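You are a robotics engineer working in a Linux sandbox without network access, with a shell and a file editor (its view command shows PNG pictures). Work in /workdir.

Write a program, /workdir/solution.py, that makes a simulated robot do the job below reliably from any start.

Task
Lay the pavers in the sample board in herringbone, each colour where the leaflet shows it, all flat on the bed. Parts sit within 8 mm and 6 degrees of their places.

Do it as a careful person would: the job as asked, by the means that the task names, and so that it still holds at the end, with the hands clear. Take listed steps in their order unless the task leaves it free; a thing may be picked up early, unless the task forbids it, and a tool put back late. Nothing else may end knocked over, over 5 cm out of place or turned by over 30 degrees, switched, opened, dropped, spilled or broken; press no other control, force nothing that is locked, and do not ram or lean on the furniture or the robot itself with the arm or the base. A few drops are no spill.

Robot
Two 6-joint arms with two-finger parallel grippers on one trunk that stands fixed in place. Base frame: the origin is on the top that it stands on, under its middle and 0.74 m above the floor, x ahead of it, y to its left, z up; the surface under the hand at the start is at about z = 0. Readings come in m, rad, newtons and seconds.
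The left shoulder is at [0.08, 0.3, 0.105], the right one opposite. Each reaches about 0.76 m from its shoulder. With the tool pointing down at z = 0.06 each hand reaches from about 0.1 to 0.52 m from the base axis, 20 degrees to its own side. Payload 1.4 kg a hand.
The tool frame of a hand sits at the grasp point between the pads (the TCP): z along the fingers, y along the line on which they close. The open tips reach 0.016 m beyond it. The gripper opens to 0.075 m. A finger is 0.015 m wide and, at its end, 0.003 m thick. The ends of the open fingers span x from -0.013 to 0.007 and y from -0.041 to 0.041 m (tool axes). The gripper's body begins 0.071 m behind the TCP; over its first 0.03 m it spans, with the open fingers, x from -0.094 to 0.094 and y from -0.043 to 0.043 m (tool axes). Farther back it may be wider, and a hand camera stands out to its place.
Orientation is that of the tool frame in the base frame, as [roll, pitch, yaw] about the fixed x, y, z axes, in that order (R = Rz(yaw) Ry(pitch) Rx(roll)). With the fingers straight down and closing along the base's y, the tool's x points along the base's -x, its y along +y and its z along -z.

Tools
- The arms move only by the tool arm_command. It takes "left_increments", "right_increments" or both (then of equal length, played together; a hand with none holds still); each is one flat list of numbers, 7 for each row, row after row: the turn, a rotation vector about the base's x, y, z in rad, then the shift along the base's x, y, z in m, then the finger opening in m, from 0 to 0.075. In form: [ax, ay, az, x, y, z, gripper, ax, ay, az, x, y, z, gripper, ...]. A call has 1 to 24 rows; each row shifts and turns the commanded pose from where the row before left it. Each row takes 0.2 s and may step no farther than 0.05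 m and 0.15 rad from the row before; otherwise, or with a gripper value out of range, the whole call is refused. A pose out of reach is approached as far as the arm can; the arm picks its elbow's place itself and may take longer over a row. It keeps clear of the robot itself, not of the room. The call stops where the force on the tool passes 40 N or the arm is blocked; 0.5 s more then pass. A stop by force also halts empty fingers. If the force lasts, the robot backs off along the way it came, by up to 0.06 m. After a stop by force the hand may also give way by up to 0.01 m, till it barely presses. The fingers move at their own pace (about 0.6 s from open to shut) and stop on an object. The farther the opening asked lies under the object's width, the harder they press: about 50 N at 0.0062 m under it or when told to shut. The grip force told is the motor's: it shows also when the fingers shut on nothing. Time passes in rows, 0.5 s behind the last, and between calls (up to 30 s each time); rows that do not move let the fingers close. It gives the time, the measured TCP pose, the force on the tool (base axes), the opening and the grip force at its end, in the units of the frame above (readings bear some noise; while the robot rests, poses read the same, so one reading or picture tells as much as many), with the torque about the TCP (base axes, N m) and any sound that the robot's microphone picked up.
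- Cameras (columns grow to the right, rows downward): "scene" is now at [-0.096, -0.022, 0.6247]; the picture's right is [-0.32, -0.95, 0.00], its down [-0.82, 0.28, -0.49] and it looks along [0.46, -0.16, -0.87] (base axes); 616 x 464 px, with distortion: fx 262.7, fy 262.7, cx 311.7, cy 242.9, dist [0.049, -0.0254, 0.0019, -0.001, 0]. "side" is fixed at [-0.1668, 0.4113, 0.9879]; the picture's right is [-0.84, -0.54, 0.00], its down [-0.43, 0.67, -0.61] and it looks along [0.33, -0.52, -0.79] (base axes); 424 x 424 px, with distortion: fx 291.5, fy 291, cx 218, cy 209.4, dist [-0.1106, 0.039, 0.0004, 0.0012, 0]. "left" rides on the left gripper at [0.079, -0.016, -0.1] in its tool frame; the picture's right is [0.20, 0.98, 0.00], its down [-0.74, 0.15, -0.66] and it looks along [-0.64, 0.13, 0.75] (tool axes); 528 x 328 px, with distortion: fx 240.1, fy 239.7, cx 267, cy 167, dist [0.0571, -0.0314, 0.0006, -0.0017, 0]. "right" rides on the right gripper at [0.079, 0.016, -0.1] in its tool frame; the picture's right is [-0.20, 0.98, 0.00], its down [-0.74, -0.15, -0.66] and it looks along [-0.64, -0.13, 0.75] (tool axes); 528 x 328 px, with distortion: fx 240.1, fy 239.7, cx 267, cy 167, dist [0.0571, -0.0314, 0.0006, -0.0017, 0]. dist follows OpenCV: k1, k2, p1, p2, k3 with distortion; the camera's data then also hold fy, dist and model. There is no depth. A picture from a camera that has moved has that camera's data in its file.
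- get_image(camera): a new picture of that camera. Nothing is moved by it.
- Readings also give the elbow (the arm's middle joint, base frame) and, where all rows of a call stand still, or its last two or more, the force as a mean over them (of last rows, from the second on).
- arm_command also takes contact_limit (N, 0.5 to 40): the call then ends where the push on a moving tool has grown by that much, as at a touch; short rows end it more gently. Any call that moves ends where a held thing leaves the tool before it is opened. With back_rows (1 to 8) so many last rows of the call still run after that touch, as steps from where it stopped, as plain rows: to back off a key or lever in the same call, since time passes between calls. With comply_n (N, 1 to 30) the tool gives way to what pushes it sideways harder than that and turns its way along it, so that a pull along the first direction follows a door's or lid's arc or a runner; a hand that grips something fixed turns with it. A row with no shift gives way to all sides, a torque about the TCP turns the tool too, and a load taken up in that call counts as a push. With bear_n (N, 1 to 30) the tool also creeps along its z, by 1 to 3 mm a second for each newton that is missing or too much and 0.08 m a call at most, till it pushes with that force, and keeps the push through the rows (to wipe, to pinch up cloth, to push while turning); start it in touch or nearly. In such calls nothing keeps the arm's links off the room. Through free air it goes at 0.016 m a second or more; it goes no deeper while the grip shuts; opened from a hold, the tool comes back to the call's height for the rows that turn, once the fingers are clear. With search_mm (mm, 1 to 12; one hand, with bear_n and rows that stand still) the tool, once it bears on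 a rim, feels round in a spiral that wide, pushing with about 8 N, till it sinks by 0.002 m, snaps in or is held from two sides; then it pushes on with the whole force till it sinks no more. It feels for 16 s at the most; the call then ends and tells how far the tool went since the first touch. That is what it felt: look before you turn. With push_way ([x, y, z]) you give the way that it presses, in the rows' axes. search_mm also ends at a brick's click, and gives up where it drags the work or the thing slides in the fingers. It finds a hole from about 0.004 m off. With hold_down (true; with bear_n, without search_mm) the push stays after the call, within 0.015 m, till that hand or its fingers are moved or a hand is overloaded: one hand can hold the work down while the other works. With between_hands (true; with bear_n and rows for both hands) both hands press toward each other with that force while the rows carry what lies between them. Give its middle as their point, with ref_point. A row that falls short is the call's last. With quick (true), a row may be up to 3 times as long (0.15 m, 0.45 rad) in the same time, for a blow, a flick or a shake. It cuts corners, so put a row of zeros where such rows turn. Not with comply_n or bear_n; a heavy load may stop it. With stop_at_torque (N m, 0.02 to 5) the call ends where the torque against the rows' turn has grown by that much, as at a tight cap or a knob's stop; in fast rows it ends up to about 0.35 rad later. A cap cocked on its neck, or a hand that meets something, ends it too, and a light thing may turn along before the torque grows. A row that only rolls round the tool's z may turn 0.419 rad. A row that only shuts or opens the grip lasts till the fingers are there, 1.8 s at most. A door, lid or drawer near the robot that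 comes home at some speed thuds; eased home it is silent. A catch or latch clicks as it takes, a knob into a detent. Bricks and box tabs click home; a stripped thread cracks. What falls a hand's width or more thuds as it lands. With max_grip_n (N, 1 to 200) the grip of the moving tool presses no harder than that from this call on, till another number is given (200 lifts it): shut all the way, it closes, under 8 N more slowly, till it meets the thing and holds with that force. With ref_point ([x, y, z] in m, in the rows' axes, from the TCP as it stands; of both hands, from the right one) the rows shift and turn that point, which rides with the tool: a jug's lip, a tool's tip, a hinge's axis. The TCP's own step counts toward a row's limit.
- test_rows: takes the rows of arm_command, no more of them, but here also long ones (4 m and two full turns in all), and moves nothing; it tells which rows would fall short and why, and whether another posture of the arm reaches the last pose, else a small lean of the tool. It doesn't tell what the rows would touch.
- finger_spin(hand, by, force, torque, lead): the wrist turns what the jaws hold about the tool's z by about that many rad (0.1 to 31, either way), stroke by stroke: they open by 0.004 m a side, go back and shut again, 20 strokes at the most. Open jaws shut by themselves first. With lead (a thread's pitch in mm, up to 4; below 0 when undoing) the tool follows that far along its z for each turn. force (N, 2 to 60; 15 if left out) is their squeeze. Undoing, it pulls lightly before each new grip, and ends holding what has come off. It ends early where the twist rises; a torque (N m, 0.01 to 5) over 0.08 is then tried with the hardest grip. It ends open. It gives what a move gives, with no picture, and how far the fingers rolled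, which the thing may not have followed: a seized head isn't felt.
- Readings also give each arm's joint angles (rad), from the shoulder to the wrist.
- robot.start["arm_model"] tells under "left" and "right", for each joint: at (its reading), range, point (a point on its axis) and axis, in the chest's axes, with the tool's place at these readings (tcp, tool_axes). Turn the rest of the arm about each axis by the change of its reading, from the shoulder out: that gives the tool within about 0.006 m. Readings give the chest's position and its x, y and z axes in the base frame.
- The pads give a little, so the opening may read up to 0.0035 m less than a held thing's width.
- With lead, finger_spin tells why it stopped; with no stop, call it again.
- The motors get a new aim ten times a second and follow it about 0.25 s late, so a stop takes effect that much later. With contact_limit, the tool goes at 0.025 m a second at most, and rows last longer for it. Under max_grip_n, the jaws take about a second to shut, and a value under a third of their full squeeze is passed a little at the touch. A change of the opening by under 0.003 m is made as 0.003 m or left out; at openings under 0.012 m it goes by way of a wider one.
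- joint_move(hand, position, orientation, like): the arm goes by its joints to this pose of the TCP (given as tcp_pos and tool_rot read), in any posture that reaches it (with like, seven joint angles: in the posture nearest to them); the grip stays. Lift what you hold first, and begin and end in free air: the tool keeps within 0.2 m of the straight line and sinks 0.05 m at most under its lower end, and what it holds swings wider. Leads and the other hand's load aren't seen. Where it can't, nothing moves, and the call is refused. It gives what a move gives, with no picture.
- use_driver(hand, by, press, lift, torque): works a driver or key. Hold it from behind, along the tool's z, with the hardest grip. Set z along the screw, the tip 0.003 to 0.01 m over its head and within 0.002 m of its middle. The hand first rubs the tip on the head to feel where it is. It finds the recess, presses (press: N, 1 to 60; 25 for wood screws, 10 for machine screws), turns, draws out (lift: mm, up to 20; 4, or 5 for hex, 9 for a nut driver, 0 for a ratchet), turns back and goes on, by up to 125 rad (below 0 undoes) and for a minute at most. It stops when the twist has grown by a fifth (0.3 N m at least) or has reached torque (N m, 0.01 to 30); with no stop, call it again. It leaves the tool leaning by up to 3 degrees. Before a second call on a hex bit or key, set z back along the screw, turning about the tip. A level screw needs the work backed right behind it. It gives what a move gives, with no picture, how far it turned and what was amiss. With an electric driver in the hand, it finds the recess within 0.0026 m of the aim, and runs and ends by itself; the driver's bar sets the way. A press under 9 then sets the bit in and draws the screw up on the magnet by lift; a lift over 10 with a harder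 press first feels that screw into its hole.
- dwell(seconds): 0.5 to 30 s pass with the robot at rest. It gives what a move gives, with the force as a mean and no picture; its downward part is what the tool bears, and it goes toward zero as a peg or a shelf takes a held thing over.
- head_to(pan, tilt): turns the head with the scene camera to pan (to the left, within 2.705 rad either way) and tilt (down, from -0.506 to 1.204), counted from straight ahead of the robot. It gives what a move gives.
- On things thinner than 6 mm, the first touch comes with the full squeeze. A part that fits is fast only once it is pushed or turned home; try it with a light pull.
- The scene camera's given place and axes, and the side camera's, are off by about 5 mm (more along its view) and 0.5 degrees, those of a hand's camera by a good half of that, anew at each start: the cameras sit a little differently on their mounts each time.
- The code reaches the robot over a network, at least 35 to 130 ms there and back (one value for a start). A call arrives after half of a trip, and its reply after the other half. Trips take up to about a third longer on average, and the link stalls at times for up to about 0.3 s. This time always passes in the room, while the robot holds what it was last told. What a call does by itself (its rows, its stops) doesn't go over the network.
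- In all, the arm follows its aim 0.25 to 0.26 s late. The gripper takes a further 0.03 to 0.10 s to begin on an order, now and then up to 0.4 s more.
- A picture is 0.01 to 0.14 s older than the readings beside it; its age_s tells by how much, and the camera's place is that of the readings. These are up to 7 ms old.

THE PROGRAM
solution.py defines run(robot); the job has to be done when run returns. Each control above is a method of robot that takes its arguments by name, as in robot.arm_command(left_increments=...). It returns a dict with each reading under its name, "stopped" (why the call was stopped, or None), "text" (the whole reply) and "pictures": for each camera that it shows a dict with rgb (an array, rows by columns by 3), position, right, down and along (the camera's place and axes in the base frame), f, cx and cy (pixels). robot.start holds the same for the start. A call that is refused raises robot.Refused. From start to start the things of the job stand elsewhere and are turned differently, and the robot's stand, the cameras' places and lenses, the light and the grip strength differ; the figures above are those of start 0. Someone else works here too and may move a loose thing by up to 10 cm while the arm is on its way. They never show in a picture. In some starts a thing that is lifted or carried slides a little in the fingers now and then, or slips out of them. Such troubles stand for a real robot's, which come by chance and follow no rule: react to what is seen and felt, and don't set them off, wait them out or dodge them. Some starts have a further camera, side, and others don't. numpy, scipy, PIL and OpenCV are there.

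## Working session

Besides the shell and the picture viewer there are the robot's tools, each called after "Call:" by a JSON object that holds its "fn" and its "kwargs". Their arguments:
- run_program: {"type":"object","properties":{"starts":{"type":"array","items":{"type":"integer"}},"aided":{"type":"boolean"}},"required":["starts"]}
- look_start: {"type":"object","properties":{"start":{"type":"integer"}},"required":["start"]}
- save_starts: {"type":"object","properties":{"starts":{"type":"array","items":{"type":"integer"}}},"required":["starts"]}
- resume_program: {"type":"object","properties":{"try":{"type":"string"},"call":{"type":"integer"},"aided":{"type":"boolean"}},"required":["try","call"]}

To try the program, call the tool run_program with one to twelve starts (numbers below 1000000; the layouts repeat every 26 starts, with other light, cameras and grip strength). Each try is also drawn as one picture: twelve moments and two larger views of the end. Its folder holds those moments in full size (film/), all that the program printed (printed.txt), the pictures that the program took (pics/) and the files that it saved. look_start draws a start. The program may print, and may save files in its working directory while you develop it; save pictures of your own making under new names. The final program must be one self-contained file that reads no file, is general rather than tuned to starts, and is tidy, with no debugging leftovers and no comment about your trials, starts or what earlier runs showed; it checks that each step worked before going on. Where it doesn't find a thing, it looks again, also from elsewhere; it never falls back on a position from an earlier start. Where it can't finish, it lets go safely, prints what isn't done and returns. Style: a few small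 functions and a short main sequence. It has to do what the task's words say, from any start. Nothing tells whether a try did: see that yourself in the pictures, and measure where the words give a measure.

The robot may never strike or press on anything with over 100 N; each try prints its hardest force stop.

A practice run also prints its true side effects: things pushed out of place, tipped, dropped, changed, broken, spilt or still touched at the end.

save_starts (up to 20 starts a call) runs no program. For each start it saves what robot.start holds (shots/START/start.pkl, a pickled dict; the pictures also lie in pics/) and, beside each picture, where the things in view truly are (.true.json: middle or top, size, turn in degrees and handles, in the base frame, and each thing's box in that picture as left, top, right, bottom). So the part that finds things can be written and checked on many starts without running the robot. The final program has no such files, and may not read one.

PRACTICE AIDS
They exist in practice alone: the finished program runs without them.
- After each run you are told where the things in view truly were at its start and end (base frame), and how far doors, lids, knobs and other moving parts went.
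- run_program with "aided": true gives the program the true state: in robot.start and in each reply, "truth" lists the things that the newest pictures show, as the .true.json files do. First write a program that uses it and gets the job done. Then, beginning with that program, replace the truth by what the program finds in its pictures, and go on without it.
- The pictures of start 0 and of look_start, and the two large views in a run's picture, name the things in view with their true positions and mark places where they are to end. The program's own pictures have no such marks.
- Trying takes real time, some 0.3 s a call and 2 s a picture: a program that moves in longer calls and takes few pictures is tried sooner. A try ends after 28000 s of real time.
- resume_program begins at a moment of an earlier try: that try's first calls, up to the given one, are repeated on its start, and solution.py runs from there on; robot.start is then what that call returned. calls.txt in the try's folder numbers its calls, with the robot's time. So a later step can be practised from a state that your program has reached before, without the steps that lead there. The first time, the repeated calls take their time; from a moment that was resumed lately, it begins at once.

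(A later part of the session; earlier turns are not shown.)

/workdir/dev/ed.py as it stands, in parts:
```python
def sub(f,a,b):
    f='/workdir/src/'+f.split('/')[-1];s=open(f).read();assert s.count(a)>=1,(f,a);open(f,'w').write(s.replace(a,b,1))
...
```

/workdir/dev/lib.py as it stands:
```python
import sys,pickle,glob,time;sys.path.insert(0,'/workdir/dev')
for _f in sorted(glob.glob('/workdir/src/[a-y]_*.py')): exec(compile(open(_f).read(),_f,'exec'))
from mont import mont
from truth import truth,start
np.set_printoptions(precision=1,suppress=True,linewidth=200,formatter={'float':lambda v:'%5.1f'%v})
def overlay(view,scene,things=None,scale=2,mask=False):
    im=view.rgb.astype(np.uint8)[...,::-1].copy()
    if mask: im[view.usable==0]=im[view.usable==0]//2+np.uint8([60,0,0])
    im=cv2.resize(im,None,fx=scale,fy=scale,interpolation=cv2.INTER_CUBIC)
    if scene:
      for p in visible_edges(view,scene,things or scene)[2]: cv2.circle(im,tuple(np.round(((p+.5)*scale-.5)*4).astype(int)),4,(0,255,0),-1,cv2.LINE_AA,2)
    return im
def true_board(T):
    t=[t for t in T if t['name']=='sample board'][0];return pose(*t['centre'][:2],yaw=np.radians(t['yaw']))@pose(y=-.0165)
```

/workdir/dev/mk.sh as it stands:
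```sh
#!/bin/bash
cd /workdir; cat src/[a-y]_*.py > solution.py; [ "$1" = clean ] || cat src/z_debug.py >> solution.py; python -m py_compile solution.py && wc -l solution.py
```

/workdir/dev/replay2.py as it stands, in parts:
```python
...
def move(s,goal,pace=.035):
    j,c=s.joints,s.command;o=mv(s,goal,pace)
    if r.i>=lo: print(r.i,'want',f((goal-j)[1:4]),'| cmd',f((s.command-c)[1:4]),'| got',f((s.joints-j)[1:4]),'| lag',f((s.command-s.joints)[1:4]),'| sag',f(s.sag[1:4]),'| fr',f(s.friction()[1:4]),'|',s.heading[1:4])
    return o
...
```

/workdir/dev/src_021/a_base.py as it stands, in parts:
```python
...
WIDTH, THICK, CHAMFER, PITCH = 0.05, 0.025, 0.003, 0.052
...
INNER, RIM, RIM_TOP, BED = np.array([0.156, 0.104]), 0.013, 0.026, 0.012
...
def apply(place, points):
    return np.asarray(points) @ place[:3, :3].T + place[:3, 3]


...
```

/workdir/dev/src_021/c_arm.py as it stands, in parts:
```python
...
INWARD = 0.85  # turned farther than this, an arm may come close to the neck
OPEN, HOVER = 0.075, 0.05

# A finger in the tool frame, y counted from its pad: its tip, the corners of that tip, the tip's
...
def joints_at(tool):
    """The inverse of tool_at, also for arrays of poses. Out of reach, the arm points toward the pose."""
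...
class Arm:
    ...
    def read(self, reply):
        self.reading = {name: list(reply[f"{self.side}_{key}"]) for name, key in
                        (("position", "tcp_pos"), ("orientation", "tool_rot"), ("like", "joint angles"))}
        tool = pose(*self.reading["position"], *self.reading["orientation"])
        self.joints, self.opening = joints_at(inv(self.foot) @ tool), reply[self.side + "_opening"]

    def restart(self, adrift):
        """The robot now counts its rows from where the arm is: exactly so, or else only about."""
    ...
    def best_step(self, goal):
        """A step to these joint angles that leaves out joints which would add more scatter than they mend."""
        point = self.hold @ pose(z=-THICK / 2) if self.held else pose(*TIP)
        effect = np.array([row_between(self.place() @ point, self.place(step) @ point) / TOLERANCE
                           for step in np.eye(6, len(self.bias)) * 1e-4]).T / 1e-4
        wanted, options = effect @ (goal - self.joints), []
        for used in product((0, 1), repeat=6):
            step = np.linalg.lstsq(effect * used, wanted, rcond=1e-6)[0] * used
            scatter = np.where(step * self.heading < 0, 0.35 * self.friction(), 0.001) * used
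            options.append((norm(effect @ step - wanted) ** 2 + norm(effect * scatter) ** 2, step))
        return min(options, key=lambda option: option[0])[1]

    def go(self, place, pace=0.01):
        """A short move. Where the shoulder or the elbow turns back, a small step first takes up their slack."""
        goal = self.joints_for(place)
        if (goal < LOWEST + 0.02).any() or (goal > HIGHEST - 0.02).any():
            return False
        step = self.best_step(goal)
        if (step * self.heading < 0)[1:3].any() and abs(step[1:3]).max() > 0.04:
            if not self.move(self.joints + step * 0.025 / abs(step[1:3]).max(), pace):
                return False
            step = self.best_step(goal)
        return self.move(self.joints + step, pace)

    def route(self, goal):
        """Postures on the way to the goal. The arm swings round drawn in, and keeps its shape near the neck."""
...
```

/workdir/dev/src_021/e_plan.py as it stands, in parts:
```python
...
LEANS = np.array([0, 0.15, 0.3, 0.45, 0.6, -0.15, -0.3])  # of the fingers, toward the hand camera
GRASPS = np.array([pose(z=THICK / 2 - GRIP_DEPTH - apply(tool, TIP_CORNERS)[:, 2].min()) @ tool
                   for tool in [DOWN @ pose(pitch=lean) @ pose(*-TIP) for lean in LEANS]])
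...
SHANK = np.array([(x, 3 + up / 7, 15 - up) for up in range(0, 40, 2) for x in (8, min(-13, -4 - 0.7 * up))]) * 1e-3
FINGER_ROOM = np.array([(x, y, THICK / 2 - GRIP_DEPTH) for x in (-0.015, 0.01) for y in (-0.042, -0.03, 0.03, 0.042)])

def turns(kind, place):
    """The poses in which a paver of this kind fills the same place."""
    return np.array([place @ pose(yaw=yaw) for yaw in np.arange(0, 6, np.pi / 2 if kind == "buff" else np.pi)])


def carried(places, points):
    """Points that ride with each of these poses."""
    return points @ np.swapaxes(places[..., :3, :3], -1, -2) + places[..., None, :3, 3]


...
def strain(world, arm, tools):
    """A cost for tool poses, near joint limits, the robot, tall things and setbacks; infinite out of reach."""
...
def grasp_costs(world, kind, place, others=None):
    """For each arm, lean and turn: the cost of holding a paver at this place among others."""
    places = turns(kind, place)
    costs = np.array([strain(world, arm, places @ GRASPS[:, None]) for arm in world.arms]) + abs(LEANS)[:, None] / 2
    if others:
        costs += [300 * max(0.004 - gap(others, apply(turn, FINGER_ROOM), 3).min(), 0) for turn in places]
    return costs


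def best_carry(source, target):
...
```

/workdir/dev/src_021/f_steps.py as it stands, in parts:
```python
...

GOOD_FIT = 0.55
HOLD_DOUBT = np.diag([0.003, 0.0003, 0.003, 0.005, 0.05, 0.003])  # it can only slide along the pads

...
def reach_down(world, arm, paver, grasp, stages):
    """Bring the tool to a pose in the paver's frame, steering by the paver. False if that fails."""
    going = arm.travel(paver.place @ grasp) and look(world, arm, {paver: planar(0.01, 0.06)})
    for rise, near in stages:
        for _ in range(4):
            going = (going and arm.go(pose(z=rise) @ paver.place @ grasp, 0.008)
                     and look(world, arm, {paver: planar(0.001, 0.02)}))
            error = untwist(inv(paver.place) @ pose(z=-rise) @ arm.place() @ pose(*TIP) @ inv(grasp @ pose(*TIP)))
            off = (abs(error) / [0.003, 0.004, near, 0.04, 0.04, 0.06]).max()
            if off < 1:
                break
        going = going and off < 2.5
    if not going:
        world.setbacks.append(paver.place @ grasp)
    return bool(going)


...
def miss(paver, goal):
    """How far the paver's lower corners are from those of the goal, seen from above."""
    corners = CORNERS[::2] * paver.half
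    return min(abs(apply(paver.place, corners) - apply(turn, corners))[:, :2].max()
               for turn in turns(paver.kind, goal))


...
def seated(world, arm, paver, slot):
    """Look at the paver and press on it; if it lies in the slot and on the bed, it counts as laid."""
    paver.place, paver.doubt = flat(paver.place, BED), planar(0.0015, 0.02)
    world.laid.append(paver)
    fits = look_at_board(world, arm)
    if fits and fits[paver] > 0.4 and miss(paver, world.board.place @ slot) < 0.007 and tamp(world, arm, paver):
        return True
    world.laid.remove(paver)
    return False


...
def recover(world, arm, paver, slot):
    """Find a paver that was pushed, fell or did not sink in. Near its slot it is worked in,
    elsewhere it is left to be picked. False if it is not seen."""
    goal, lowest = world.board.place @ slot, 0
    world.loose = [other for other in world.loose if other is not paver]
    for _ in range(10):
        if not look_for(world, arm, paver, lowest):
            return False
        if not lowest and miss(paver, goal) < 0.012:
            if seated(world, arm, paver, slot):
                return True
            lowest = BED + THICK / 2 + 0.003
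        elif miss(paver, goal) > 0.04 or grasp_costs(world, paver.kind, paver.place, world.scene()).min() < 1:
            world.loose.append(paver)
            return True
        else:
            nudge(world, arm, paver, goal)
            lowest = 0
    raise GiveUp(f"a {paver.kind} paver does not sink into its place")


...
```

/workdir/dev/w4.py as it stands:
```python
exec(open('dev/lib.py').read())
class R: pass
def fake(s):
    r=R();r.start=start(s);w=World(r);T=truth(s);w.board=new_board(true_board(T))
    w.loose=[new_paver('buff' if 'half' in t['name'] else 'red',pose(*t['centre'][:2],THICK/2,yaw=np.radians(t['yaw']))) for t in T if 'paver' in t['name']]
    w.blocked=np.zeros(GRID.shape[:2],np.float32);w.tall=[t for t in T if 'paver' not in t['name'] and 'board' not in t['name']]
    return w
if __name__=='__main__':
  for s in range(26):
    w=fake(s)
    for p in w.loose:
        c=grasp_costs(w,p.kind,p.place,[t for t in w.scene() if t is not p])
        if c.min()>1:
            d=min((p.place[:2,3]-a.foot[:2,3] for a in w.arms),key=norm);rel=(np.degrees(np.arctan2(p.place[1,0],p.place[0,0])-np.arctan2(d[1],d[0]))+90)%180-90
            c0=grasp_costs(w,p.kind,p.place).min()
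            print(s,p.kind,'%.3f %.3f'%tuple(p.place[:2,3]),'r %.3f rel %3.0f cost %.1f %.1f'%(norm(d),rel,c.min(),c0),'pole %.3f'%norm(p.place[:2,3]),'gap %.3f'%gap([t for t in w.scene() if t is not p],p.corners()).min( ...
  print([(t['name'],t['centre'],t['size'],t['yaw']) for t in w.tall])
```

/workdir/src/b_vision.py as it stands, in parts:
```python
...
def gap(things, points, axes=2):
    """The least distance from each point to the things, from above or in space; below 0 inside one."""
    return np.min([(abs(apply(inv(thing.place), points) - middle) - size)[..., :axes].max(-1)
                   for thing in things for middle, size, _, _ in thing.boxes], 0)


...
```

```bash
cd /workdir && awk '$1>=205 && $1<=328' runs/021_start19/trace.txt | cut -c1-200 | grep -v "align held" | grep -v "  go " | head -90
```

```text
 205  290.8   align cam [ -0.1   0.1   0.2   0.0  -0.1   0.0] 0.92 0.90 0.90 sd [  0.3   0.4   0.3   0.1   0.1   0.1]
 205  290.8 lower 41 err [  1.4   1.3  42.7  -1.9   1.5   0.1] miss 1.2 aim [-73.1  50.0] lag [-4, 5, -3, 3, 7, 7]
 207  292.2   align cam [  0.2   0.1   0.1  -0.0  -0.0   0.1] 0.92 0.90 0.91 sd [  0.3   0.3   0.3   0.1   0.1   0.1]
 207  292.2 lower 41 err [  1.2   1.4  42.5  -1.8   1.5   0.1] miss 1.1 aim [-73.2  50.0] lag [-4, 10, -6, 6, 14, 7]
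 209  294.2   align cam [ -0.1  -0.1  -0.0   0.1  -0.1   0.0] 0.92 0.89 0.91 sd [  0.3   0.3   0.3   0.1   0.1   0.1]
 209  294.2 lower 34 err [  0.5   1.5  34.1  -2.3   3.0   0.1] miss 1.0 aim [-75.6  50.0] lag [-3, 5, -4, 2, 8, 6]
 211  296.4   align cam [  0.1   0.3   0.1  -0.0   0.0   0.0] 0.92 0.90 0.91 sd [  0.3   0.3   0.3   0.1   0.1   0.1]
 211  296.4 lower 25 err [  3.2   3.1  27.2  -2.1   2.8   0.1] miss 2.8 aim [-75.7  52.2] lag [-3, 8, -3, -6, 11, 6]
 213  297.9   align cam [ -0.4  -0.2   0.0   0.0  -0.1  -0.0] 0.91 0.92 0.90 sd [  0.3   0.3   0.3   0.1   0.1   0.1]
 213  297.9 lower 24 err [  1.9   2.3  25.1  -2.4   3.4   0.0] miss 1.8 aim [-75.6  52.2] lag [-3, 8, -4, 8, 10, 7]
 216  302.3   align cam [  0.6   0.3   0.8  -0.1   0.3   0.0] 0.91 0.89 0.92 sd [  0.5   0.4   0.3   0.1   0.1   0.1]
 216  302.3 lower 22 err [ -0.4  -3.5  21.5   0.3   1.6  -0.0] miss 3.4 aim [-75.6  52.2] lag [-4, -46, 10, -14, 7, 7]
 218  304.3   align cam [  1.2  -1.1  -0.2  -0.1  -0.0   0.2] 0.89 0.90 0.92 sd [  0.4   0.3   0.2   0.1   0.1   0.1]
 218  304.3 lower 21 err [  4.0  -2.1  21.4   0.2   0.1  -0.6] miss 4.5 aim [-75.8  52.2] lag [9, -47, 15, -15, -13, -12]
 220  306.1   align cam [  0.1  -0.6  -0.1   0.0  -0.0   0.0] 0.91 0.90 0.91 sd [  0.3   0.3   0.2   0.1   0.1   0.1]
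 220  306.1 lower 21 err [  2.1  -1.4  20.6   0.0  -0.0  -0.5] miss 2.6 aim [-75.9  52.2] lag [12, -44, 9, -10, -8, -6]
 225  311.5   align cam [ -1.4   1.1  -0.4   0.1   0.0  -0.1] 0.92 0.61 0.84 0.82 sd [  0.4   0.4   0.3   0.1   0.2   0.1]
 225  311.5 laid False 1.8,-0.9,0.5 | -1.4,-2.1,-1.2 miss 7.3
 225  311.5 !! not seated
 229  315.0   align cam [  0.9  -1.8  -1.1   0.2  -0.1   0.2] 0.87 0.75 0.88 sd [  0.5   0.5   0.4   0.1   0.2   0.1]
 230  315.0 fallen 0.83 dark(0.418,0.056,0.025,1) tilt 0 true(0.418,0.055,0.025,1,tilt 0) 0
 230  315.0 fallen 0.83 dark(0.418,0.056,0.025,1) tilt 0 true(0.418,0.055,0.025,1,tilt 0) 0
 231  315.0   align cam [ -0.4   0.1  -0.0   0.0   0.0  -0.0] 0.91 0.78 0.88 0.82 sd [  0.3   0.4   0.3   0.1   0.1   0.1]
 231  315.0 laid False 1.2,-0.3,-1.4 | -1.3,-2.7,-1.0 miss 7.5
 231  315.0 !! not seated
 235  326.4   align cam [ -0.1   0.7   0.4  -0.1  -0.0  -0.2] 0.87 0.76 0.88 sd [  0.5   0.5   0.4   0.2   0.2   0.1]
 236  326.4 fallen 0.60 dark(0.411,0.057,0.031,0) tilt 20 true(0.418,0.055,0.025,1,tilt 0) 0.0275
 236  326.4 fallen 0.60 dark(0.411,0.057,0.031,0) tilt 20 true(0.418,0.055,0.025,1,tilt 0) 0.0275
 236  326.4 !! recover True
 237  326.4   test []
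 238  326.4   test []
 238  326.4 pick left dark(0.411,0.057,0.031,0) lean -0.30 q [-42.8  45.5  60.1  75.0  27.2  37.5]
 242  338.3   align cam [ -0.3  -0.1  -4.7  -0.1  -0.5   0.1] 0.72 sd [  4.0   4.3   1.4   0.8   0.5   0.9]
 245  341.1   align cam [ -0.0   1.1  -1.7  -0.4   0.1   0.2] 0.55 sd [  1.0   1.1   0.5   0.7   0.4   0.7]
 247  342.8   align cam [  0.7   1.0  -0.9  -0.2   0.0   0.0] 0.54 sd [  0.8   0.8   0.5   0.6   0.3   0.6]
 247  342.8 !! pick failed
 251  347.0   align cam [  1.5  -2.7   4.7   0.2   0.5  -0.4] 0.85 0.48 0.74 sd [  0.4   0.6   0.6   0.2   0.2   0.1]
 252  347.0 fallen 0.89 dark(0.418,0.055,0.025,1) tilt 0 true(0.418,0.055,0.025,1,tilt 0) 0
 252  347.0 fallen 0.89 dark(0.418,0.055,0.025,1) tilt 0 true(0.418,0.055,0.025,1,tilt 0) 0
 253  347.0   align cam [ -0.2   0.1   0.3   0.1  -0.0   0.0] 0.91 0.60 0.89 0.90 sd [  0.3   0.4   0.4   0.1   0.2   0.1]
 253  347.0 laid False 0.3,-0.2,-2.5 | -1.5,-1.7,-0.8 miss 7.2
 253  347.0 !! not seated
 257  357.0   align cam [  0.8  -0.1   0.7  -0.1  -0.1   0.1] 0.87 0.55 0.80 sd [  0.4   0.6   0.4   0.2   0.2   0.1]
 258  357.0 fallen 0.54 dark(0.411,0.053,0.031,2) tilt 26 true(0.418,0.055,0.025,1,tilt 0) 0.0275
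 258  357.0 fallen 0.54 dark(0.411,0.053,0.031,2) tilt 26 true(0.418,0.055,0.025,1,tilt 0) 0.0275
 260  364.2   align cam [ -0.2   0.5   0.1  -0.0  -0.0   0.1] 0.85 0.59 0.78 sd [  0.5   0.7   0.6   0.2   0.2   0.1]
 261  364.2 fallen 0.78 dark(0.410,0.055,0.030,0) tilt 29 true(0.418,0.055,0.025,1,tilt 0) 0.0275
 261  364.2 fallen 0.78 dark(0.410,0.055,0.030,0) tilt 29 true(0.418,0.055,0.025,1,tilt 0) 0.0275
 261  364.2 !! nudge
 264  376.8   align cam [  0.2   0.3  -0.2  -0.2   0.5  -0.2] 0.86 0.58 0.84 sd [  0.6   0.5   0.7   0.1   0.2   0.1]
 264  376.8   feel [352.0  59.3  61.9] at [351.8  59.6  62.3] [3.3, -3.0, 0.4]
 266  379.8   align cam [  0.2  -0.2  -0.4  -0.1   0.1  -0.1] 0.85 0.62 0.90 sd [  0.6   0.5   0.5   0.1   0.2   0.1]
 266  379.8   feel [352.0  59.3  30.0] at [350.6  59.5  31.6] [2.1, -2.3, 0.1]
 268  381.1   align cam [  0.1  -0.0  -0.3   0.0   0.1   0.0] 0.84 0.63 0.90 sd [  0.5   0.4   0.4   0.1   0.1   0.1]
 268  381.1   feel [352.0  59.3  30.0] at [352.0  58.7  29.4] [1.3, -2.8, 0.6]
 271  384.6   align cam [ -0.1  -1.0  -0.6   0.1  -0.0   0.1] 0.81 0.89 0.87 sd [  0.5   0.4   0.4   0.1   0.1   0.1]
 271  384.6   feel [374.7  59.8  30.0] at [371.6  59.0  34.9] [-4.3, 1.8, 0.7]
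 273  386.4   align cam [ -0.0  -0.1  -0.2  -0.0   0.0   0.1] 0.83 0.85 0.87 sd [  0.4   0.3   0.4   0.1   0.1   0.1]
 273  386.4   feel [374.7  59.8  30.0] at [371.8  58.9  35.0] [-5.8, 1.5, 2.9]
 277  391.0   align cam [ -0.3   1.6   1.6   0.1  -0.1   0.0] 0.74 0.62 0.80 sd [  0.5   0.4   0.6   0.1   0.2   0.1]
 278  391.0 fallen 0.54 dark(0.420,0.054,0.030,-1) tilt 5 true(0.421,0.056,0.025,1,tilt 0) 0
 278  391.0 fallen 0.54 dark(0.420,0.054,0.030,-1) tilt 5 true(0.421,0.056,0.025,1,tilt 0) 0
 281  402.5   align cam [ -0.5  -0.2  -0.2   0.0  -0.0  -0.1] 0.75 0.69 0.87 sd [  0.6   0.4   0.6   0.1   0.2   0.1]
 282  402.5 fallen 0.58 dark(0.422,0.053,0.031,-3) tilt 8 true(0.421,0.056,0.025,1,tilt 0) 0
 282  402.5 fallen 0.58 dark(0.422,0.053,0.031,-3) tilt 8 true(0.421,0.056,0.025,1,tilt 0) 0
 282  402.5 !! nudge
 284  412.6   align cam [  0.2   0.2  -0.7   0.0   0.1  -0.1] 0.81 0.66 0.88 sd [  0.6   0.5   0.6   0.1   0.2   0.1]
 284  412.6   feel [457.9  18.3  58.7] at [338.7  63.6  85.2] [1.6, -1.6, 0.8]
 288  423.2   align cam [  1.7  -3.4   0.0  -0.3   0.7  -0.2] 0.76 0.60 0.66 sd [  0.3   0.5   0.3   0.2   0.2   0.1]
 288  423.2   feel [457.9  18.3  30.0] at [457.2  13.6  30.4] [-3.8, 3.4, -0.5]
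 290  424.8   align cam [ -0.0   0.1   0.1  -0.0   0.1   0.1] 0.76 0.61 0.67 sd [  0.2   0.4   0.3   0.1   0.1   0.1]
 290  424.8   feel [457.9  18.3  30.0] at [459.7  17.7  30.4] [-0.2, -0.6, 0.3]
 292  427.1   align cam [ -0.6  -0.3   0.5   0.2  -0.1  -0.1] 0.75 0.56 0.72 sd [  0.3   0.4   0.4   0.1   0.1   0.1]
 292  427.1   feel [457.4  43.4  30.0] at [462.2  31.5  30.1] [-2.4, -0.1, -0.8]
 294  428.9   align cam [ -1.0  -0.5   0.2   0.2  -0.1  -0.1] 0.78 0.50 0.71 sd [  0.3   0.4   0.4   0.1   0.1   0.1]
 294  428.9   feel [457.4  43.4  30.0] at [462.1  34.7  29.8] [-3.4, -0.5, -0.3]
 298  433.4   align cam [ -1.0   3.3   0.4   0.2  -0.3   0.4] 0.86 0.59 0.85 sd [  0.2   0.6   0.3   0.2   0.2   0.1]
 299  433.4 fallen 0.69 dark(0.428,0.064,0.025,3) tilt 0 true(0.420,0.061,0.025,4,tilt 0) 0
 299  433.4 fallen 0.69 dark(0.428,0.064,0.025,3) tilt 0 true(0.420,0.061,0.025,4,tilt 0) 0
 300  433.4   align cam [ -0.0  -0.2   0.3   0.0  -0.1  -0.0] 0.12 0.48 0.29 0.68 sd [  0.2   0.4   0.3   0.2   0.2   0.1]
 300  433.4 laid False -3.1,0.4,-1.4 | -2.2,-1.6,-0.3 miss 10.0
 300  433.4 !! not seated
 304  443.8   align cam [  1.5  -1.0  -1.4   0.4  -0.1   0.4] 0.87 0.62 0.91 sd [  0.2   0.5   0.3   0.2   0.2   0.1]
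 305  443.8 fallen 0.57 dark(0.417,0.052,0.035,15) tilt 18 true(0.420,0.061,0.025,4,tilt 0) 0.0275
 305  443.8 fallen 0.57 dark(0.417,0.052,0.035,15) tilt 18 true(0.420,0.061,0.025,4,tilt 0) 0.0275
 305  443.8 !! recover True
 308  457.8   test []
 309  457.8   test []
 309  457.8 pick right dark(0.417,0.052,0.035,15) lean -0.30 q [ 38.7  47.6  54.9  61.0  10.2 -28.3]
 313  467.6   align cam [  1.6  -1.1  -3.5  -0.9   1.2  -0.6] 0.56 sd [  5.1   5.8   1.7   0.9   0.7   1.1]
```

```bash
cd /workdir && cat dev/replay2.py; python dev/replay2.py runs/021_start19 206 224 2>&1 | tail -70
```

```text
"""replay2.py run lo hi: replays the run's own solution.py and prints joint-level detail of moves between calls lo..hi"""
import sys,pickle,os
run_,lo,hi=sys.argv[1],int(sys.argv[2]),int(sys.argv[3])
src=open(f'runs/{run_}/solution.py').read().split('# ================= development harness')[0];exec(src)
L=pickle.load(open(f'runs/{run_}/log.pkl','rb'))
class End(BaseException): pass
class Rb:
    class Refused(Exception): pass
    def __init__(s): s.start=L[0][2];s.i=0
    def __getattr__(s,n):
        def f(**k):
            s.i+=1
            if s.i>hi: raise End
            assert L[s.i][0]==n,(s.i,n,L[s.i][0])
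            return L[s.i][2]
        return f
r=Rb();mv=Arm.move;f=lambda v:' '.join('%4.0f'%x for x in v*1e3)
def move(s,goal,pace=.035):
    j,c=s.joints,s.command;o=mv(s,goal,pace)
    if r.i>=lo: print(r.i,'want',f((goal-j)[1:4]),'| cmd',f((s.command-c)[1:4]),'| got',f((s.joints-j)[1:4]),'| lag',f((s.command-s.joints)[1:4]),'| sag',f(s.sag[1:4]),'| fr',f(s.friction()[1:4]),'|',s.heading[1:4])
    return o
Arm.move=move
try: run(r)
except End: pass
Traceback (most recent call last):
  File "/workdir/dev/replay2.py", line 4, in <module>
    src=open(f'runs/{run_}/solution.py').read().split('# ================= development harness')[0];exec(src)
        ~~~~^^^^^^^^^^^^^^^^^^^^^^^^^^^^
FileNotFoundError: [Errno 2] No such file or directory: 'runs/runs/021_start19/solution.py'
```

```bash
cd /workdir && sed -i 's/\[1:4\]/[1:5]/g' dev/replay2.py && python dev/replay2.py 021_start19 200 224 2>&1 | tail -30
```

```text
200 want   38    0  -25   19 | cmd   38    0  -41   19 | got   39  -15  -22   16 | lag    4   -7  -13   13 | sag  -25    8   -4    3 | fr   29   15    9   10 | [ 1. -1. -1.  1.]
202 want   23    0    0    0 | cmd   23    0    0    0 | got   22   -2   -2    2 | lag    4   -6  -10   11 | sag  -25    8   -4    3 | fr   29   15    9   10 | [ 1. -1. -1.  1.]
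204 want    6    0    6    0 | cmd    6    0   22    0 | got    5   -3    9    4 | lag    5   -3    3    7 | sag  -24    8   -6    3 | fr   29   15    8   10 | [ 1. -1.  1.  1.]
206 want    3    0    0    2 | cmd    3    0    0    8 | got   -2    4   -4    1 | lag   10   -6    6   14 | sag  -20    8   -2    4 | fr   29   15    8   10 | [ 1. -1.  1.  1.]
208 want   17    0    0   10 | cmd   17    0    0   10 | got   21   -2    5   17 | lag    5   -4    2    8 | sag  -24    8   -2   -3 | fr   30   15    8   10 | [ 1. -1.  1.  1.]
210 want   19    0  -16    2 | cmd   19    0  -28    2 | got   16   -2  -21   -1 | lag    8   -3   -6   11 | sag  -21    8    1    1 | fr   30   15    7   10 | [ 1. -1. -1.  1.]
212 want    4    0    5    3 | cmd    4    0   18    3 | got    4    1    5    4 | lag    8   -4    8   10 | sag  -21    8    1    1 | fr   30   15    7   10 | [ 1. -1. -1.  1.]
214 want  -14   25  -20    0 | cmd  -73   52  -33    0 | got  -15   34  -18    1 | lag  -50   14   -7    9 | sag  -21    2   -0    1 | fr   29   12    7   10 | [-1.  1. -1.  1.]
215 want  -94  163 -137    0 | cmd  -94  163 -137    0 | got  -99  167 -130    2 | lag  -46   10  -14    7 | sag  -18   -2   -7    1 | fr   28   12    7   10 | [-1.  1. -1.  1.]
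217 want    0    4  -17  -28 | cmd    0    4  -17  -44 | got    1   -1  -15  -25 | lag  -47   15  -15  -13 | sag  -19    3   -8   -1 | fr   28   12    7   11 | [-1.  1. -1. -1.]
219 want    0    2    0    0 | cmd    0    2    0    0 | got   -3    8   -5   -5 | lag  -44    9  -10   -8 | sag  -19   -3   -3   -1 | fr   28   12    7   11 | [-1.  1. -1. -1.]
222 want   12 -165  153   -0 | cmd   67 -190  165   -0 | got   24 -185  160   -0 | lag   13    5   -3   -3 | sag  -12   12   -9   -1 | fr   24    7    6   11 | [ 1. -1.  1. -1.]
223 want  -13   20   -7   -0 | cmd  -61   34  -19  -10 | got  -13   12   -2   -3 | lag  -36   27  -20   -9 | sag  -12   17  -12   -1 | fr   24    9    8   11 | [-1.  1.  1. -1.]
```

```bash
cd /workdir && cat > /tmp/e.py <<'E'
exec(open('dev/ed.py').read())
import inspect
sub('c_arm','''        wanted, options = effect @ (goal - self.joints), []
        for used in product((0, 1), repeat=6):
            step = np.linalg.lstsq(effect * used, wanted, rcond=1e-6)[0] * used
''','''        wanted, options = np.r_[effect @ (goal - self.joints), np.zeros(6)], []
        effect = np.vstack([effect, np.diag(0.025 * norm(effect, axis=0))])  # scatter grows with the step
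        for used in product((0, 1), repeat=6):
            step = np.linalg.lstsq(effect * used, wanted, rcond=1e-6)[0] * used
''')
sub('c_arm','''        self.joints, self.opening = joints_at(inv(self.foot) @ tool), reply[self.side + "_opening"]
''','''        self.joints, self.opening = joints_at(inv(self.foot) @ tool), reply[self.side + "_opening"]
        self.force = norm(reply[self.side + "_contact_force"])
''')
sub('c_arm','''        """A short move. Where the shoulder or the elbow turns back, a small step first takes up their slack."""''',
'''        """A short move; False if something is in the way.
        Where the shoulder or the elbow turns back, a small step first takes up their slack."""''')
sub('c_arm','''        return self.move(self.joints + step, pace)

    def route''','''        return self.move(self.joints + step, pace) and self.force < BLOCKED_FORCE

    def route''')
sub('c_arm','''OPEN, HOVER = 0.075, 0.05
''','''OPEN, HOVER, BLOCKED_FORCE = 0.075, 0.05, 18
''')
sub('e_plan','''FINGER_ROOM = np.array(''','''HEEL = np.array([(x, y, -0.054) for x in (-0.094, -0.07) for y in (-0.055, -0.03, 0.03, 0.055)])
FINGER_ROOM = np.array(''')
sub('e_plan','''    places = turns(kind, place)
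    costs = np.array([strain(world, arm, places @ GRASPS[:, None]) for arm in world.arms]) + abs(LEANS)[:, None] / 2
    if others:
        costs += [300 * max(0.004 - gap(others, apply(turn, FINGER_ROOM), 3).min(), 0) for turn in places]
''','''    places = turns(kind, place)
    tools = places @ GRASPS[:, None]
    costs = np.array([strain(world, arm, tools) for arm in world.arms]) + abs(LEANS)[:, None] / 2
    if others:
        for points in (carried(places, FINGER_ROOM), carried(tools, HEEL)):
            costs += 300 * np.maximum(0.004 - gap(others, points, 3).min(-1), 0)
''')
sub('f_steps','''        for _ in range(4):
            going = (going and arm.go(''','''        for _ in range(8):
            going = (going and arm.go(''')
sub('f_steps','''[0.003, 0.004, near, 0.04, 0.04, 0.06]).max()
            if off < 1:''','''[0.003, 0.004, near, 0.045, 0.07, 0.06]).max()
            if off < 1:''')
sub('f_steps','''        if not lowest and miss(paver, goal) < 0.012:
            if seated(world, arm, paver, slot):
                return True
            lowest = BED + THICK / 2 + 0.003
''','''        if not lowest and miss(paver, goal) < 0.012 and seated(world, arm, paver, slot):
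            return True
        if not lowest and miss(paver, goal) < IN_PLACE:
            lowest = BED + THICK / 2 + 0.003
''')
sub('f_steps','''miss(paver, world.board.place @ slot) < 0.007 and''','''miss(paver, world.board.place @ slot) < IN_PLACE and''')
sub('f_steps','''GOOD_FIT = 0.55
''','''GOOD_FIT, IN_PLACE = 0.55, 0.007
''')
E
cat dev/ed.py; python /tmp/e.py && dev/mk.sh && cat dev/w4.py | head -40
```

```text
def sub(f,a,b):
    f='/workdir/src/'+f.split('/')[-1];s=open(f).read();assert s.count(a)>=1,(f,a);open(f,'w').write(s.replace(a,b,1))
def cut(f,a,b,new):
    """replace from a up to (not incl.) b; b=None: to the end"""
    f='/workdir/src/'+f.split('/')[-1];s=open(f).read();i=s.index(a);j=s.index(b,i+1) if b else len(s);open(f,'w').write(s[:i]+new+s[j:])Traceback (most recent call last):
  File "/tmp/e.py", line 3, in <module>
    sub('c_arm','''        wanted, options = effect @ (goal - self.joints), []
    ~~~^^^^^^^^^^^^^^^^^^^^^^^^^^^^^^^^^^^^^^^^^^^^^^^^^^^^^^^^^^^^^^^^^^^^^^^
            for used in product((0, 1), repeat=6):
            ^^^^^^^^^^^^^^^^^^^^^^^^^^^^^^^^^^^^^^
    ...<4 lines>...
                step = np.linalg.lstsq(effect * used, wanted, rcond=1e-6)[0] * used
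                ^^^^^^^^^^^^^^^^^^^^^^^^^^^^^^^^^^^^^^^^^^^^^^^^^^^^^^^^^^^^^^^^^^^
    ''')
    ^^^^
  File "<string>", line 2, in sub
FileNotFoundError: [Errno 2] No such file or directory: '/workdir/src/c_arm'
```

```bash
cd /workdir && sed -i -E "s/sub\('(c_arm|e_plan|f_steps)'/sub('\1.py'/" /tmp/e.py && python /tmp/e.py && dev/mk.sh && cat dev/w7.py && time python dev/w7.py 2 | tail -32
```

```text
1453 solution.py
__name__='x'
exec(open('dev/w4.py').read())
def tall(w):
    m=np.zeros(GRID.shape[:2],bool)
    for t in w.tall:
        P=pose(*t['centre'][:2],yaw=np.radians(t['yaw']));m|=(abs(apply(inv(P),GRID))[...,:2]<np.array(t['size'][:2])/2).all(-1)
    w.blocked=np.float32(ndimage.distance_transform_edt(m)*CELL);return m
ims=[];HG=float(sys.argv[1])
for s in range(26):
    w=fake(s);m=tall(w);im=np.full((330,620,3),255,np.uint8);px=lambda p:np.int32(np.c_[310-p[:,1]*330,290-p[:,0]*330])
    im[tuple(px(GRID[m]).T[::-1].clip(0,[[329],[619]]))]=0
    def draw(t,c):
        for mid,size,_,_ in t.boxes[:1] if t.kind!='board' else t.boxes: cv2.polylines(im,[cv2.convexHull(px(apply(t.place,mid+CORNERS*size)))],True,c)
    for t in w.scene(): draw(t,(0,0,0))
    allp=list(w.loose);dist=lambda p:min(norm(p.place[:2,3]-a.foot[:2,3]) for a in w.arms)
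    for p in sorted(allp,key=dist):
        out=[];k=p.kind;real=w.others
        for it in range(4):
            c=grasp_costs(w,p.kind,p.place,w.others(p)).min()
            if c<=HG: break
            full=w.loose;w.others=lambda q:[w.board]+[t for t in full if t is not q];w.loose=[p]
            if it==0 and len(sys.argv)>2 and dist(p)>.35: w.loose=full;del w.others;break
            try: arm,_,hook,stroke,op=plan_push(w,k)
            except GiveUp: out.append('FAIL');draw(p,(0,0,255));break
            finally: w.loose=full;del w.others
            T=p.place@hook;out.append('(%.3f %.3f) %.1f strain %.1f %.1f %s tilt %.0f op %.0f len %.0f'%(*p.place[:2,3],c,strain(w,arm,T),strain(w,arm,p.place@pose(*stroke)@hook),arm.side,np.degrees(np.arccos(-T[2,2])),op*1e3,norm(stroke)*1e3-10))
            a=p.place[:3,3].copy();p.place=p.place@pose(*stroke*(1-HOOK_GAP/norm(stroke)));draw(p,(0,160,0));cv2.line(im,*map(tuple,px(np.array([a,p.place[:3,3]])).tolist()),(255,0,0))
        if out: print(s,k,out,'%.1f'%c)
        if out: w.loose.remove(p)
    ims.append(im)
mont(ims[:15],'/tmp/a.png',3,1);mont(ims[15:],'/tmp/b.png',3,1)
9 red ['(0.591 0.096) inf strain 0.0 0.0 left tilt 34 op 0 len 140'] 0.0
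9 red ['(0.577 -0.570) inf strain 0.0 0.0 right tilt 34 op 0 len 90'] 0.5
10 red ['(0.120 0.166) inf strain 0.0 0.0 right tilt 11 op 0 len 50'] 0.7
10 red ['(0.519 -0.094) inf strain 0.0 0.0 right tilt 20 op 0 len 70'] 0.0
10 red ['(0.366 0.720) 2.6 strain 0.0 0.0 left tilt 34 op 0 len 70'] 0.1
10 buff ['(0.467 0.625) 4.6 strain 0.0 0.0 left tilt 34 op 0 len 70'] 0.1
10 buff ['(0.598 -0.235) inf strain 0.0 0.0 right tilt 29 op 0 len 90'] 0.1
10 red ['(0.674 0.492) inf strain 0.4 0.0 left tilt 46 op 0 len 140'] 0.7
11 red ['(0.570 -0.539) inf strain 0.0 0.0 right tilt 34 op 0 len 50'] 0.5
11 red ['(0.419 -0.747) inf strain 0.0 0.0 right tilt 34 op 0 len 140'] 0.2
12 red ['(0.542 0.694) inf strain 0.0 0.0 left tilt 52 op 0 len 90', '(0.504 0.612) inf strain 0.0 0.0 left tilt 29 op 0 len 140'] 0.1
13 red ['(0.519 0.541) 4.0 strain 0.0 0.0 left tilt 40 op 0 len 70'] 0.1
13 red ['(0.305 0.793) inf strain 0.0 0.1 left tilt 29 op 0 len 90'] 0.6
13 red ['(0.643 0.592) inf strain 0.1 0.0 left tilt 52 op 0 len 140', '(0.526 0.516) inf strain 0.1 0.0 left tilt 20 op 0 len 30'] 0.5
14 red ['(0.570 -0.264) 3.4 strain 0.0 0.0 right tilt 29 op 0 len 70'] 0.1
14 buff ['(0.544 0.595) inf strain 0.0 0.0 left tilt 29 op 0 len 110'] 0.2
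16 buff ['(0.484 0.658) inf strain 0.0 0.0 left tilt 40 op 0 len 90'] 0.1
17 red ['(0.557 0.439) inf strain 0.0 0.0 left tilt 20 op 0 len 70'] 0.1
18 buff ['(0.608 -0.244) inf strain 0.0 0.0 right tilt 29 op 0 len 90'] 0.1
19 red ['(0.594 0.277) inf strain 0.0 0.0 left tilt 29 op 0 len 70'] 0.1
19 red ['(0.569 0.496) inf strain 0.0 0.0 left tilt 34 op 0 len 110'] 0.1
20 red ['(0.425 0.719) inf strain 0.1 0.0 left tilt 40 op 0 len 70'] 0.6
20 red ['(0.622 -0.048) inf strain 0.0 0.2 right tilt 40 op 0 len 140'] 1.1
20 red ['(0.555 0.673) inf strain 0.0 0.0 left tilt 46 op 0 len 140'] 0.1
21 buff ['(0.411 0.711) 2.3 strain 0.0 0.0 left tilt 29 op 0 len 90'] 0.1
22 red ['(0.573 0.444) inf strain 0.0 0.1 left tilt 34 op 0 len 50'] 0.1
22 red ['(0.599 -0.233) inf strain 0.0 0.0 right tilt 34 op 0 len 110'] 0.1
23 red ['(0.064 0.145) 2.6 strain 0.4 0.5 right tilt 29 op 0 len 140'] 0.0
23 red ['(0.492 -0.730) inf strain 0.0 0.0 right tilt 40 op 0 len 140'] 0.2
24 buff ['(0.431 -0.792) inf strain 0.3 0.0 right tilt 40 op 0 len 140'] 1.0
25 buff ['(0.483 -0.647) inf strain 0.0 0.0 right tilt 34 op 0 len 140'] 0.1
25 red ['(0.617 -0.607) inf strain 0.2 0.0 right tilt 46 op 0 len 70', '(0.552 -0.581) inf strain 0.1 0.0 right tilt 29 op 0 len 110', '(0.450 -0.540) 3.1 strain 0.1 0.0 right tilt 0 op 30 len 30'] 0.1
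real	4m19.054s
user	4m13.261s
sys	0m2.407s
```

```bash
cd /workdir && head -50 dev/exp8.py; echo -----; head -40 dev/exp9.py; echo; awk '$1>=735 && $1<=803' runs/021_start12/trace.txt | cut -c1-180 | grep -v "align " | grep -v "  go " | head -60
```

```text
def _run(robot):
    w=World(robot);w.blocked=np.zeros(GRID.shape[:2],np.float32)
    for a in w.arms: a.park(PARKED)
    rnd=np.random.default_rng(0);out=[]
    for arm in w.arms:
        s=arm.outward;arm.move(DRAWN_IN);n=0
        while n<150:
            if n%2: a,r=rnd.uniform(0,1.9),rnd.uniform(.095,.16);x,y=r*np.cos(a),s*r*np.sin(a)
            else: a,r=rnd.uniform(-1.6,1.0),rnd.uniform(.105,.17);x,y=.06+r*np.cos(a),s*(.3+r*np.sin(a))
            P=pose(x,y,THICK/2,yaw=rnd.uniform(0,7));c=grasp_costs(w,'red',P)[w.arms.index(arm)]
            l,t=np.unravel_index(c.argmin(),c.shape);n+=1
            if c.min()==np.inf: out.append((n%2,x,y,np.inf,0,0,0));continue
            T=turns('red',P)[t]@GRASPS[l];both=np.array([T,pose(z=HOVER)@T])
            out.append((n%2,x,y,c.min(),body_room(arm,both,arm.joints_for(both)).min(),arm.can_reach(T),LEANS[l]))
            if not out[-1][5]: _log(np.array(out[-1][1:5])*1e3,np.degrees(arm.joints_for(T)))
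        arm.park(PARKED)
    o=np.array(out,float)
    for k in (0,1):
        for lo,hi in((0,.5),(.5,1),(1,1.5),(1.5,2),(2,3),(3,9),(9,np.inf)):
            m=(o[:,0]==k)&(o[:,3]>lo)&(o[:,3]<=hi);print('pole' if k==0 else 'foot',lo,hi,m.sum(),int(o[m,5].sum()))
-----

def _run(robot):
    w=World(robot);arm=w.arms[1];f=lambda v:np.round(v*1e3).astype(int).tolist()
    def lag(t): print(t,f(arm.command-arm.joints),end='; ')
    def sync(q):
        T=arm.foot@tool_at(q)
        try:
            r=robot.joint_move(hand=arm.side,position=T[:3,3].tolist(),orientation=Rotation.from_matrix(T[:3,:3]).as_euler('xyz').tolist(),like=np.insert(q,2,0).tolist())
            arm.read(r);arm.command=q;arm.sag*=0
        except robot.Refused as e: print('  refused',str(e)[:200])
    def cycle(t):
        for d in (.1,-.1): arm.move(DRAWN_IN+d);
        arm.move(DRAWN_IN);lag(t)
    arm.partner.park(PARKED);cycle('normal');print()
    for a,b in [([1.2,.2,1.7,1.1,0,0],[1.7,.2,1.7,1.1,0,0]),([1.2,.2,1.7,1.1,0,0],[1.45,.2,1.7,1.1,0,0]),([0,-.3,2.0,1.3,0,0],[0,-.6,2.5,1.4,0,0]),([0,-.3,2.0,1.3,0,0],[0,-.5,2.3,1.5,0,0])]:
      for pace in (.035,.008):
        print(arm.move(np.array(a)),arm.move(np.array(b),pace),'z %.3f'%arm.place()[2,3],end=' ');arm.command=arm.joints;print('off goal',f(np.array(b)-arm.joints),end=' ');cycle('after');sync(DRAWN_IN);print()
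    _ev.clear()

 735  945.1 picked hold [ -0.3   0.5   1.0  -0.2 -20.1   0.1] tips [  0.8  -1.1  -3.0] bias [  0.4  -1.0   0.3  -2.8  -1.9   1.4] [ -5.8   2.7  -4.2]
 739  951.6 slid [ -0.4  -2.2]
 741  954.0 lower 44 err [ -2.9   2.9  49.8   1.4  -0.8   0.0] miss 3.0 aim [130.5 -26.8] lag [0, 13, -15, -4, -12, -8]
 743  956.2 lower 42 err [  0.1   0.0  41.6  -0.9  -1.1  -0.3] miss 0.5 aim [130.5 -27.2] lag [-5, 5, -4, 2, 1, -6]
 745  958.3 lower 35 err [  1.5  -0.6  35.4  -1.0  -1.4  -0.1] miss 1.9 aim [128.0 -25.5] lag [-7, 5, -1, -19, 6, 11]
 747  960.3 lower 29 err [  0.6  -0.0  28.6  -1.5  -1.6   0.2] miss 1.1 aim [128.0 -25.4] lag [-6, 3, 0, -26, 7, 7]
 749  961.8 lower 27 err [ -2.7   1.8  28.6  -1.2  -1.2   0.1] miss 2.6 aim [130.2 -25.2] lag [-8, 5, -2, -19, 6, -7]
 751  963.2 lower 27 err [ -2.7   1.4  28.6  -1.4  -1.1  -0.0] miss 2.6 aim [130.2 -24.7] lag [-8, 6, 0, 0, 2, -7]
 759  973.0   feel [388.0  72.6  33.0] at [399.0  86.0  45.4] [-0.7, 1.3, 1.7]
 761  976.0 tamp False 8.4 [-0.7, 1.3, 1.7] true(0.378,0.075,0.025,4,tilt 0)
 761  976.0 !! HIGH 8.4
 761  976.0 laid False 0.3,0.1,-0.4 | 0.2,0.9,-0.2 | -0.7,-0.9,0.0 | -1.4,0.6,-0.7 | -3.5,0.1,0.1 | -1.7,2.0,-1.3 | -1.0,0.1,-0.6 | -1.9,1.7,0.1 | 1.7,-1.1,0.2 | -0.8,0.7,-0.2 | -0
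 761  976.0 !! not seated
 766  979.5 fallen 0.85 buff(0.388,0.073,0.025,4) tilt 0 true(0.378,0.075,0.025,4,tilt 0) 0
 766  979.5 fallen 0.85 buff(0.388,0.073,0.025,4) tilt 0 true(0.378,0.075,0.025,4,tilt 0) 0
 771  992.2   feel [387.7  72.6  33.0] at [398.2  84.9  44.7] [-0.2, 0.5, 1.6]
 773  995.8 tamp False 7.7 [-0.2, 0.5, 1.6] true(0.378,0.075,0.025,4,tilt 0)
 773  995.8 !! HIGH 7.7
 773  995.8 laid False 0.3,0.3,-0.4 | 0.2,0.9,-0.2 | -0.7,-1.0,0.0 | -1.8,0.2,-0.7 | -3.7,-0.0,0.2 | -1.8,2.0,-1.2 | -0.9,-0.3,-0.0 | -2.0,1.6,0.1 | 1.7,-1.1,0.2 | -0.9,0.5,-0.1 | 
 773  995.8 !! not seated
 778  999.5 fallen 0.65 buff(0.386,0.074,0.029,-88) tilt 8 true(0.378,0.075,0.025,4,tilt 0) 0.0275
 778  999.5 fallen 0.65 buff(0.386,0.074,0.029,-88) tilt 8 true(0.378,0.075,0.025,4,tilt 0) 0.0275
 778  999.5 !! nudge
 782 1014.5   feel [392.7  39.8  52.9] at [394.5  44.2  54.4] [3.4, 3.6, 0.6]
 784 1017.2   feel [392.7  39.8  30.0] at [392.4  40.3  31.7] [2.9, 3.2, 0.3]
 786 1018.6   feel [392.7  39.8  30.0] at [392.7  39.2  30.1] [2.9, 3.5, 1.1]
 788 1020.5   feel [391.8  50.9  30.0] at [393.9  46.9  29.5] [2.9, 2.3, 0.2]
 790 1022.1   feel [391.8  50.9  30.0] at [393.6  47.2  29.5] [1.9, 0.1, -0.3]
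 795 1026.7 fallen 0.72 buff(0.388,0.074,0.025,-86) tilt 0 true(0.378,0.075,0.025,4,tilt 0) 0
 795 1026.7 fallen 0.72 buff(0.388,0.074,0.025,-86) tilt 0 true(0.378,0.075,0.025,4,tilt 0) 0
 800 1042.1   feel [387.3  74.0  33.0] at [390.7  70.2  37.0] [-2.1, -3.7, 2.0]
 802 1045.5 tamp True -0.0 [-2.1, -3.7, 2.0] true(0.378,0.075,0.025,4,tilt 0)
 802 1045.5 laid True 0.1,0.1,-0.3 | 0.2,0.9,-0.2 | -0.4,-1.7,-0.1 | -1.7,-0.8,-0.8 | -3.9,-0.2,0.0 | -2.2,1.3,-1.0 | -1.3,-0.8,-0.4 | -2.2,1.3,-0.0 | 1.7,-1.1,0.2 | -2.3,0.2,0.2 |
 802 1045.5 !! recover True
 802 1045.5 ==== FILL 14 ('red', 4.5, 3, 0.0, 0.7)
```

```bash
cd /workdir && sed -i 's/\[1:5\]/[0:5]/g' dev/replay2.py && python dev/replay2.py 021_start12 746 773 2>&1 | tail -30; grep -h "  feel" runs/021_*/trace.txt | grep " 33.0\]" | python -c "
import sys,re,numpy as np
E=[]
for l in sys.stdin:
    a,b=[np.array(x.split(),float) for x in re.findall(r'\[([^\],]*)\]',l)[:2]];E.append(b-a)
E=np.array(E);print(len(E),np.quantile(np.linalg.norm(E[:,:2],axis=1),[.5,.9,.97,1]),np.quantile(E[:,2]-4,[0,.03,.1,.5,.9,.97,1]))"
```

```text
746 want    0   13    0  -14    3 | cmd    0   13    0  -14    3 | got   -1   15   -1   -7    2 | lag   -6    3   -0  -26    7 | sag   -3  -25   10  -17   -2 | fr    4   28   13    9    9 | [-1.  1. -1. -1.  1.]
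748 want   -3    2    0   -4    0 | cmd   -3    2    0   -4    0 | got   -2   -0    1  -10    1 | lag   -8    5   -2  -19    6 | sag   -4  -23   10  -10   -2 | fr    4   28   13    9    9 | [-1.  1. -1. -1.  1.]
750 want   -2    2    0    4    0 | cmd   -2    2    0   21    0 | got   -2    1   -2    2    4 | lag   -8    6    0    0    2 | sag   -4  -22   10   -9   -2 | fr    4   28   13    9    9 | [-1.  1. -1. -1.  1.]
753 want    0  112 -368  193   -0 | cmd    0  112 -383  188   -0 | got   -2   95 -328  160    2 | lag   -5   25  -65   33    0 | sag   -4   -4  -46   15   -2 | fr    4   29   19   18    9 | [-1.  1. -1.  1.  1.]
754 want    3   18  -40   33   -2 | cmd    7   18   -7    0  -13 | got    3    5  -10    6   -5 | lag   -1   37  -62   27   -7 | sag   -4    9  -42    9    0 | fr    4   29   19   18    8 | [-1.  1. -1.  1. -1.]
758 want    0   78  -19    0    3 | cmd    0   78    0    0   17 | got   -1   74  -25   12    7 | lag   -0   45  -42   19    4 | sag   -4   16  -22    1   -2 | fr    4   30   19   18    7 | [-1.  1. -1.  1.  1.]
760 want    0  -46  -11   19    0 | cmd    0 -105    0    0    0 | got   -0  -49    7   -5    3 | lag   -0  -11  -48   24    2 | sag   -4   18  -56    6   -2 | fr    4   28    7   18    7 | [-1. -1.  1.  1.  1.]
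761 want    0    3  -18   24   -3 | cmd    0   60    0    0  -13 | got   -1   10   -7  -13   -3 | lag    1   39  -42   37   -8 | sag   -3   12  -34   43   -2 | fr    4   26    7    6    7 | [-1.  1. -1. -1.  1.]
762 want   -0  -13  -11   24    0 | cmd   -0  -65    0    0    0 | got    1  -20    2   16    2 | lag    0   -7  -44   21  -10 | sag   -3   17  -36   15   -3 | fr    4   24    7    6    7 | [-1. -1. -1.  1.  1.]
763 want   -1    7  -14    8   -2 | cmd   -8   55    0    0   -2 | got   -2   10   -2   -1   -1 | lag   -5   38  -42   22  -10 | sag   -3   15  -36   16   -3 | fr    4   23    7    6    7 | [-1.  1. -1.  1.  1.]
769 want    0    0   25  -14    2 | cmd    0    0   39  -26   13 | got   -0   -3   29  -15    2 | lag   -4   31  -33   15    4 | sag   -3   15  -40   21   -3 | fr    4   23    7    6    7 | [-1.  1.  1. -1.  1.]
770 want    0    0   72  -36    7 | cmd    0    0   72  -36    7 | got    1   -7   68  -36    7 | lag   -5   38  -29   15    4 | sag   -3   55  -36   21   -3 | fr    4   17    7    6    7 | [-1. -1.  1. -1.  1.]
772 want   -0    2 -113   77    0 | cmd   -0   36 -111   62    0 | got   -1   58  -98   47    1 | lag   -4   16  -42   30    3 | sag   -3   -1  -34   23   -3 | fr    4   17    7    7    7 | [-1.  1. -1.  1.  1.]
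773 want    1  -56  -14   30   -1 | cmd    6  -91    0    0  -14 | got    1  -63    0    4    1 | lag    1  -11  -42   26  -12 | sag   -3    6  -34   23   -5 | fr    4   17    7    7    8 | [-1. -1. -1.  1.  1.]
170 [ 1.69852814  3.61482372  6.13908089 17.33666635] [-1.7   -1.3   -1.1    0.     1.3    2.393  8.4  ]
```

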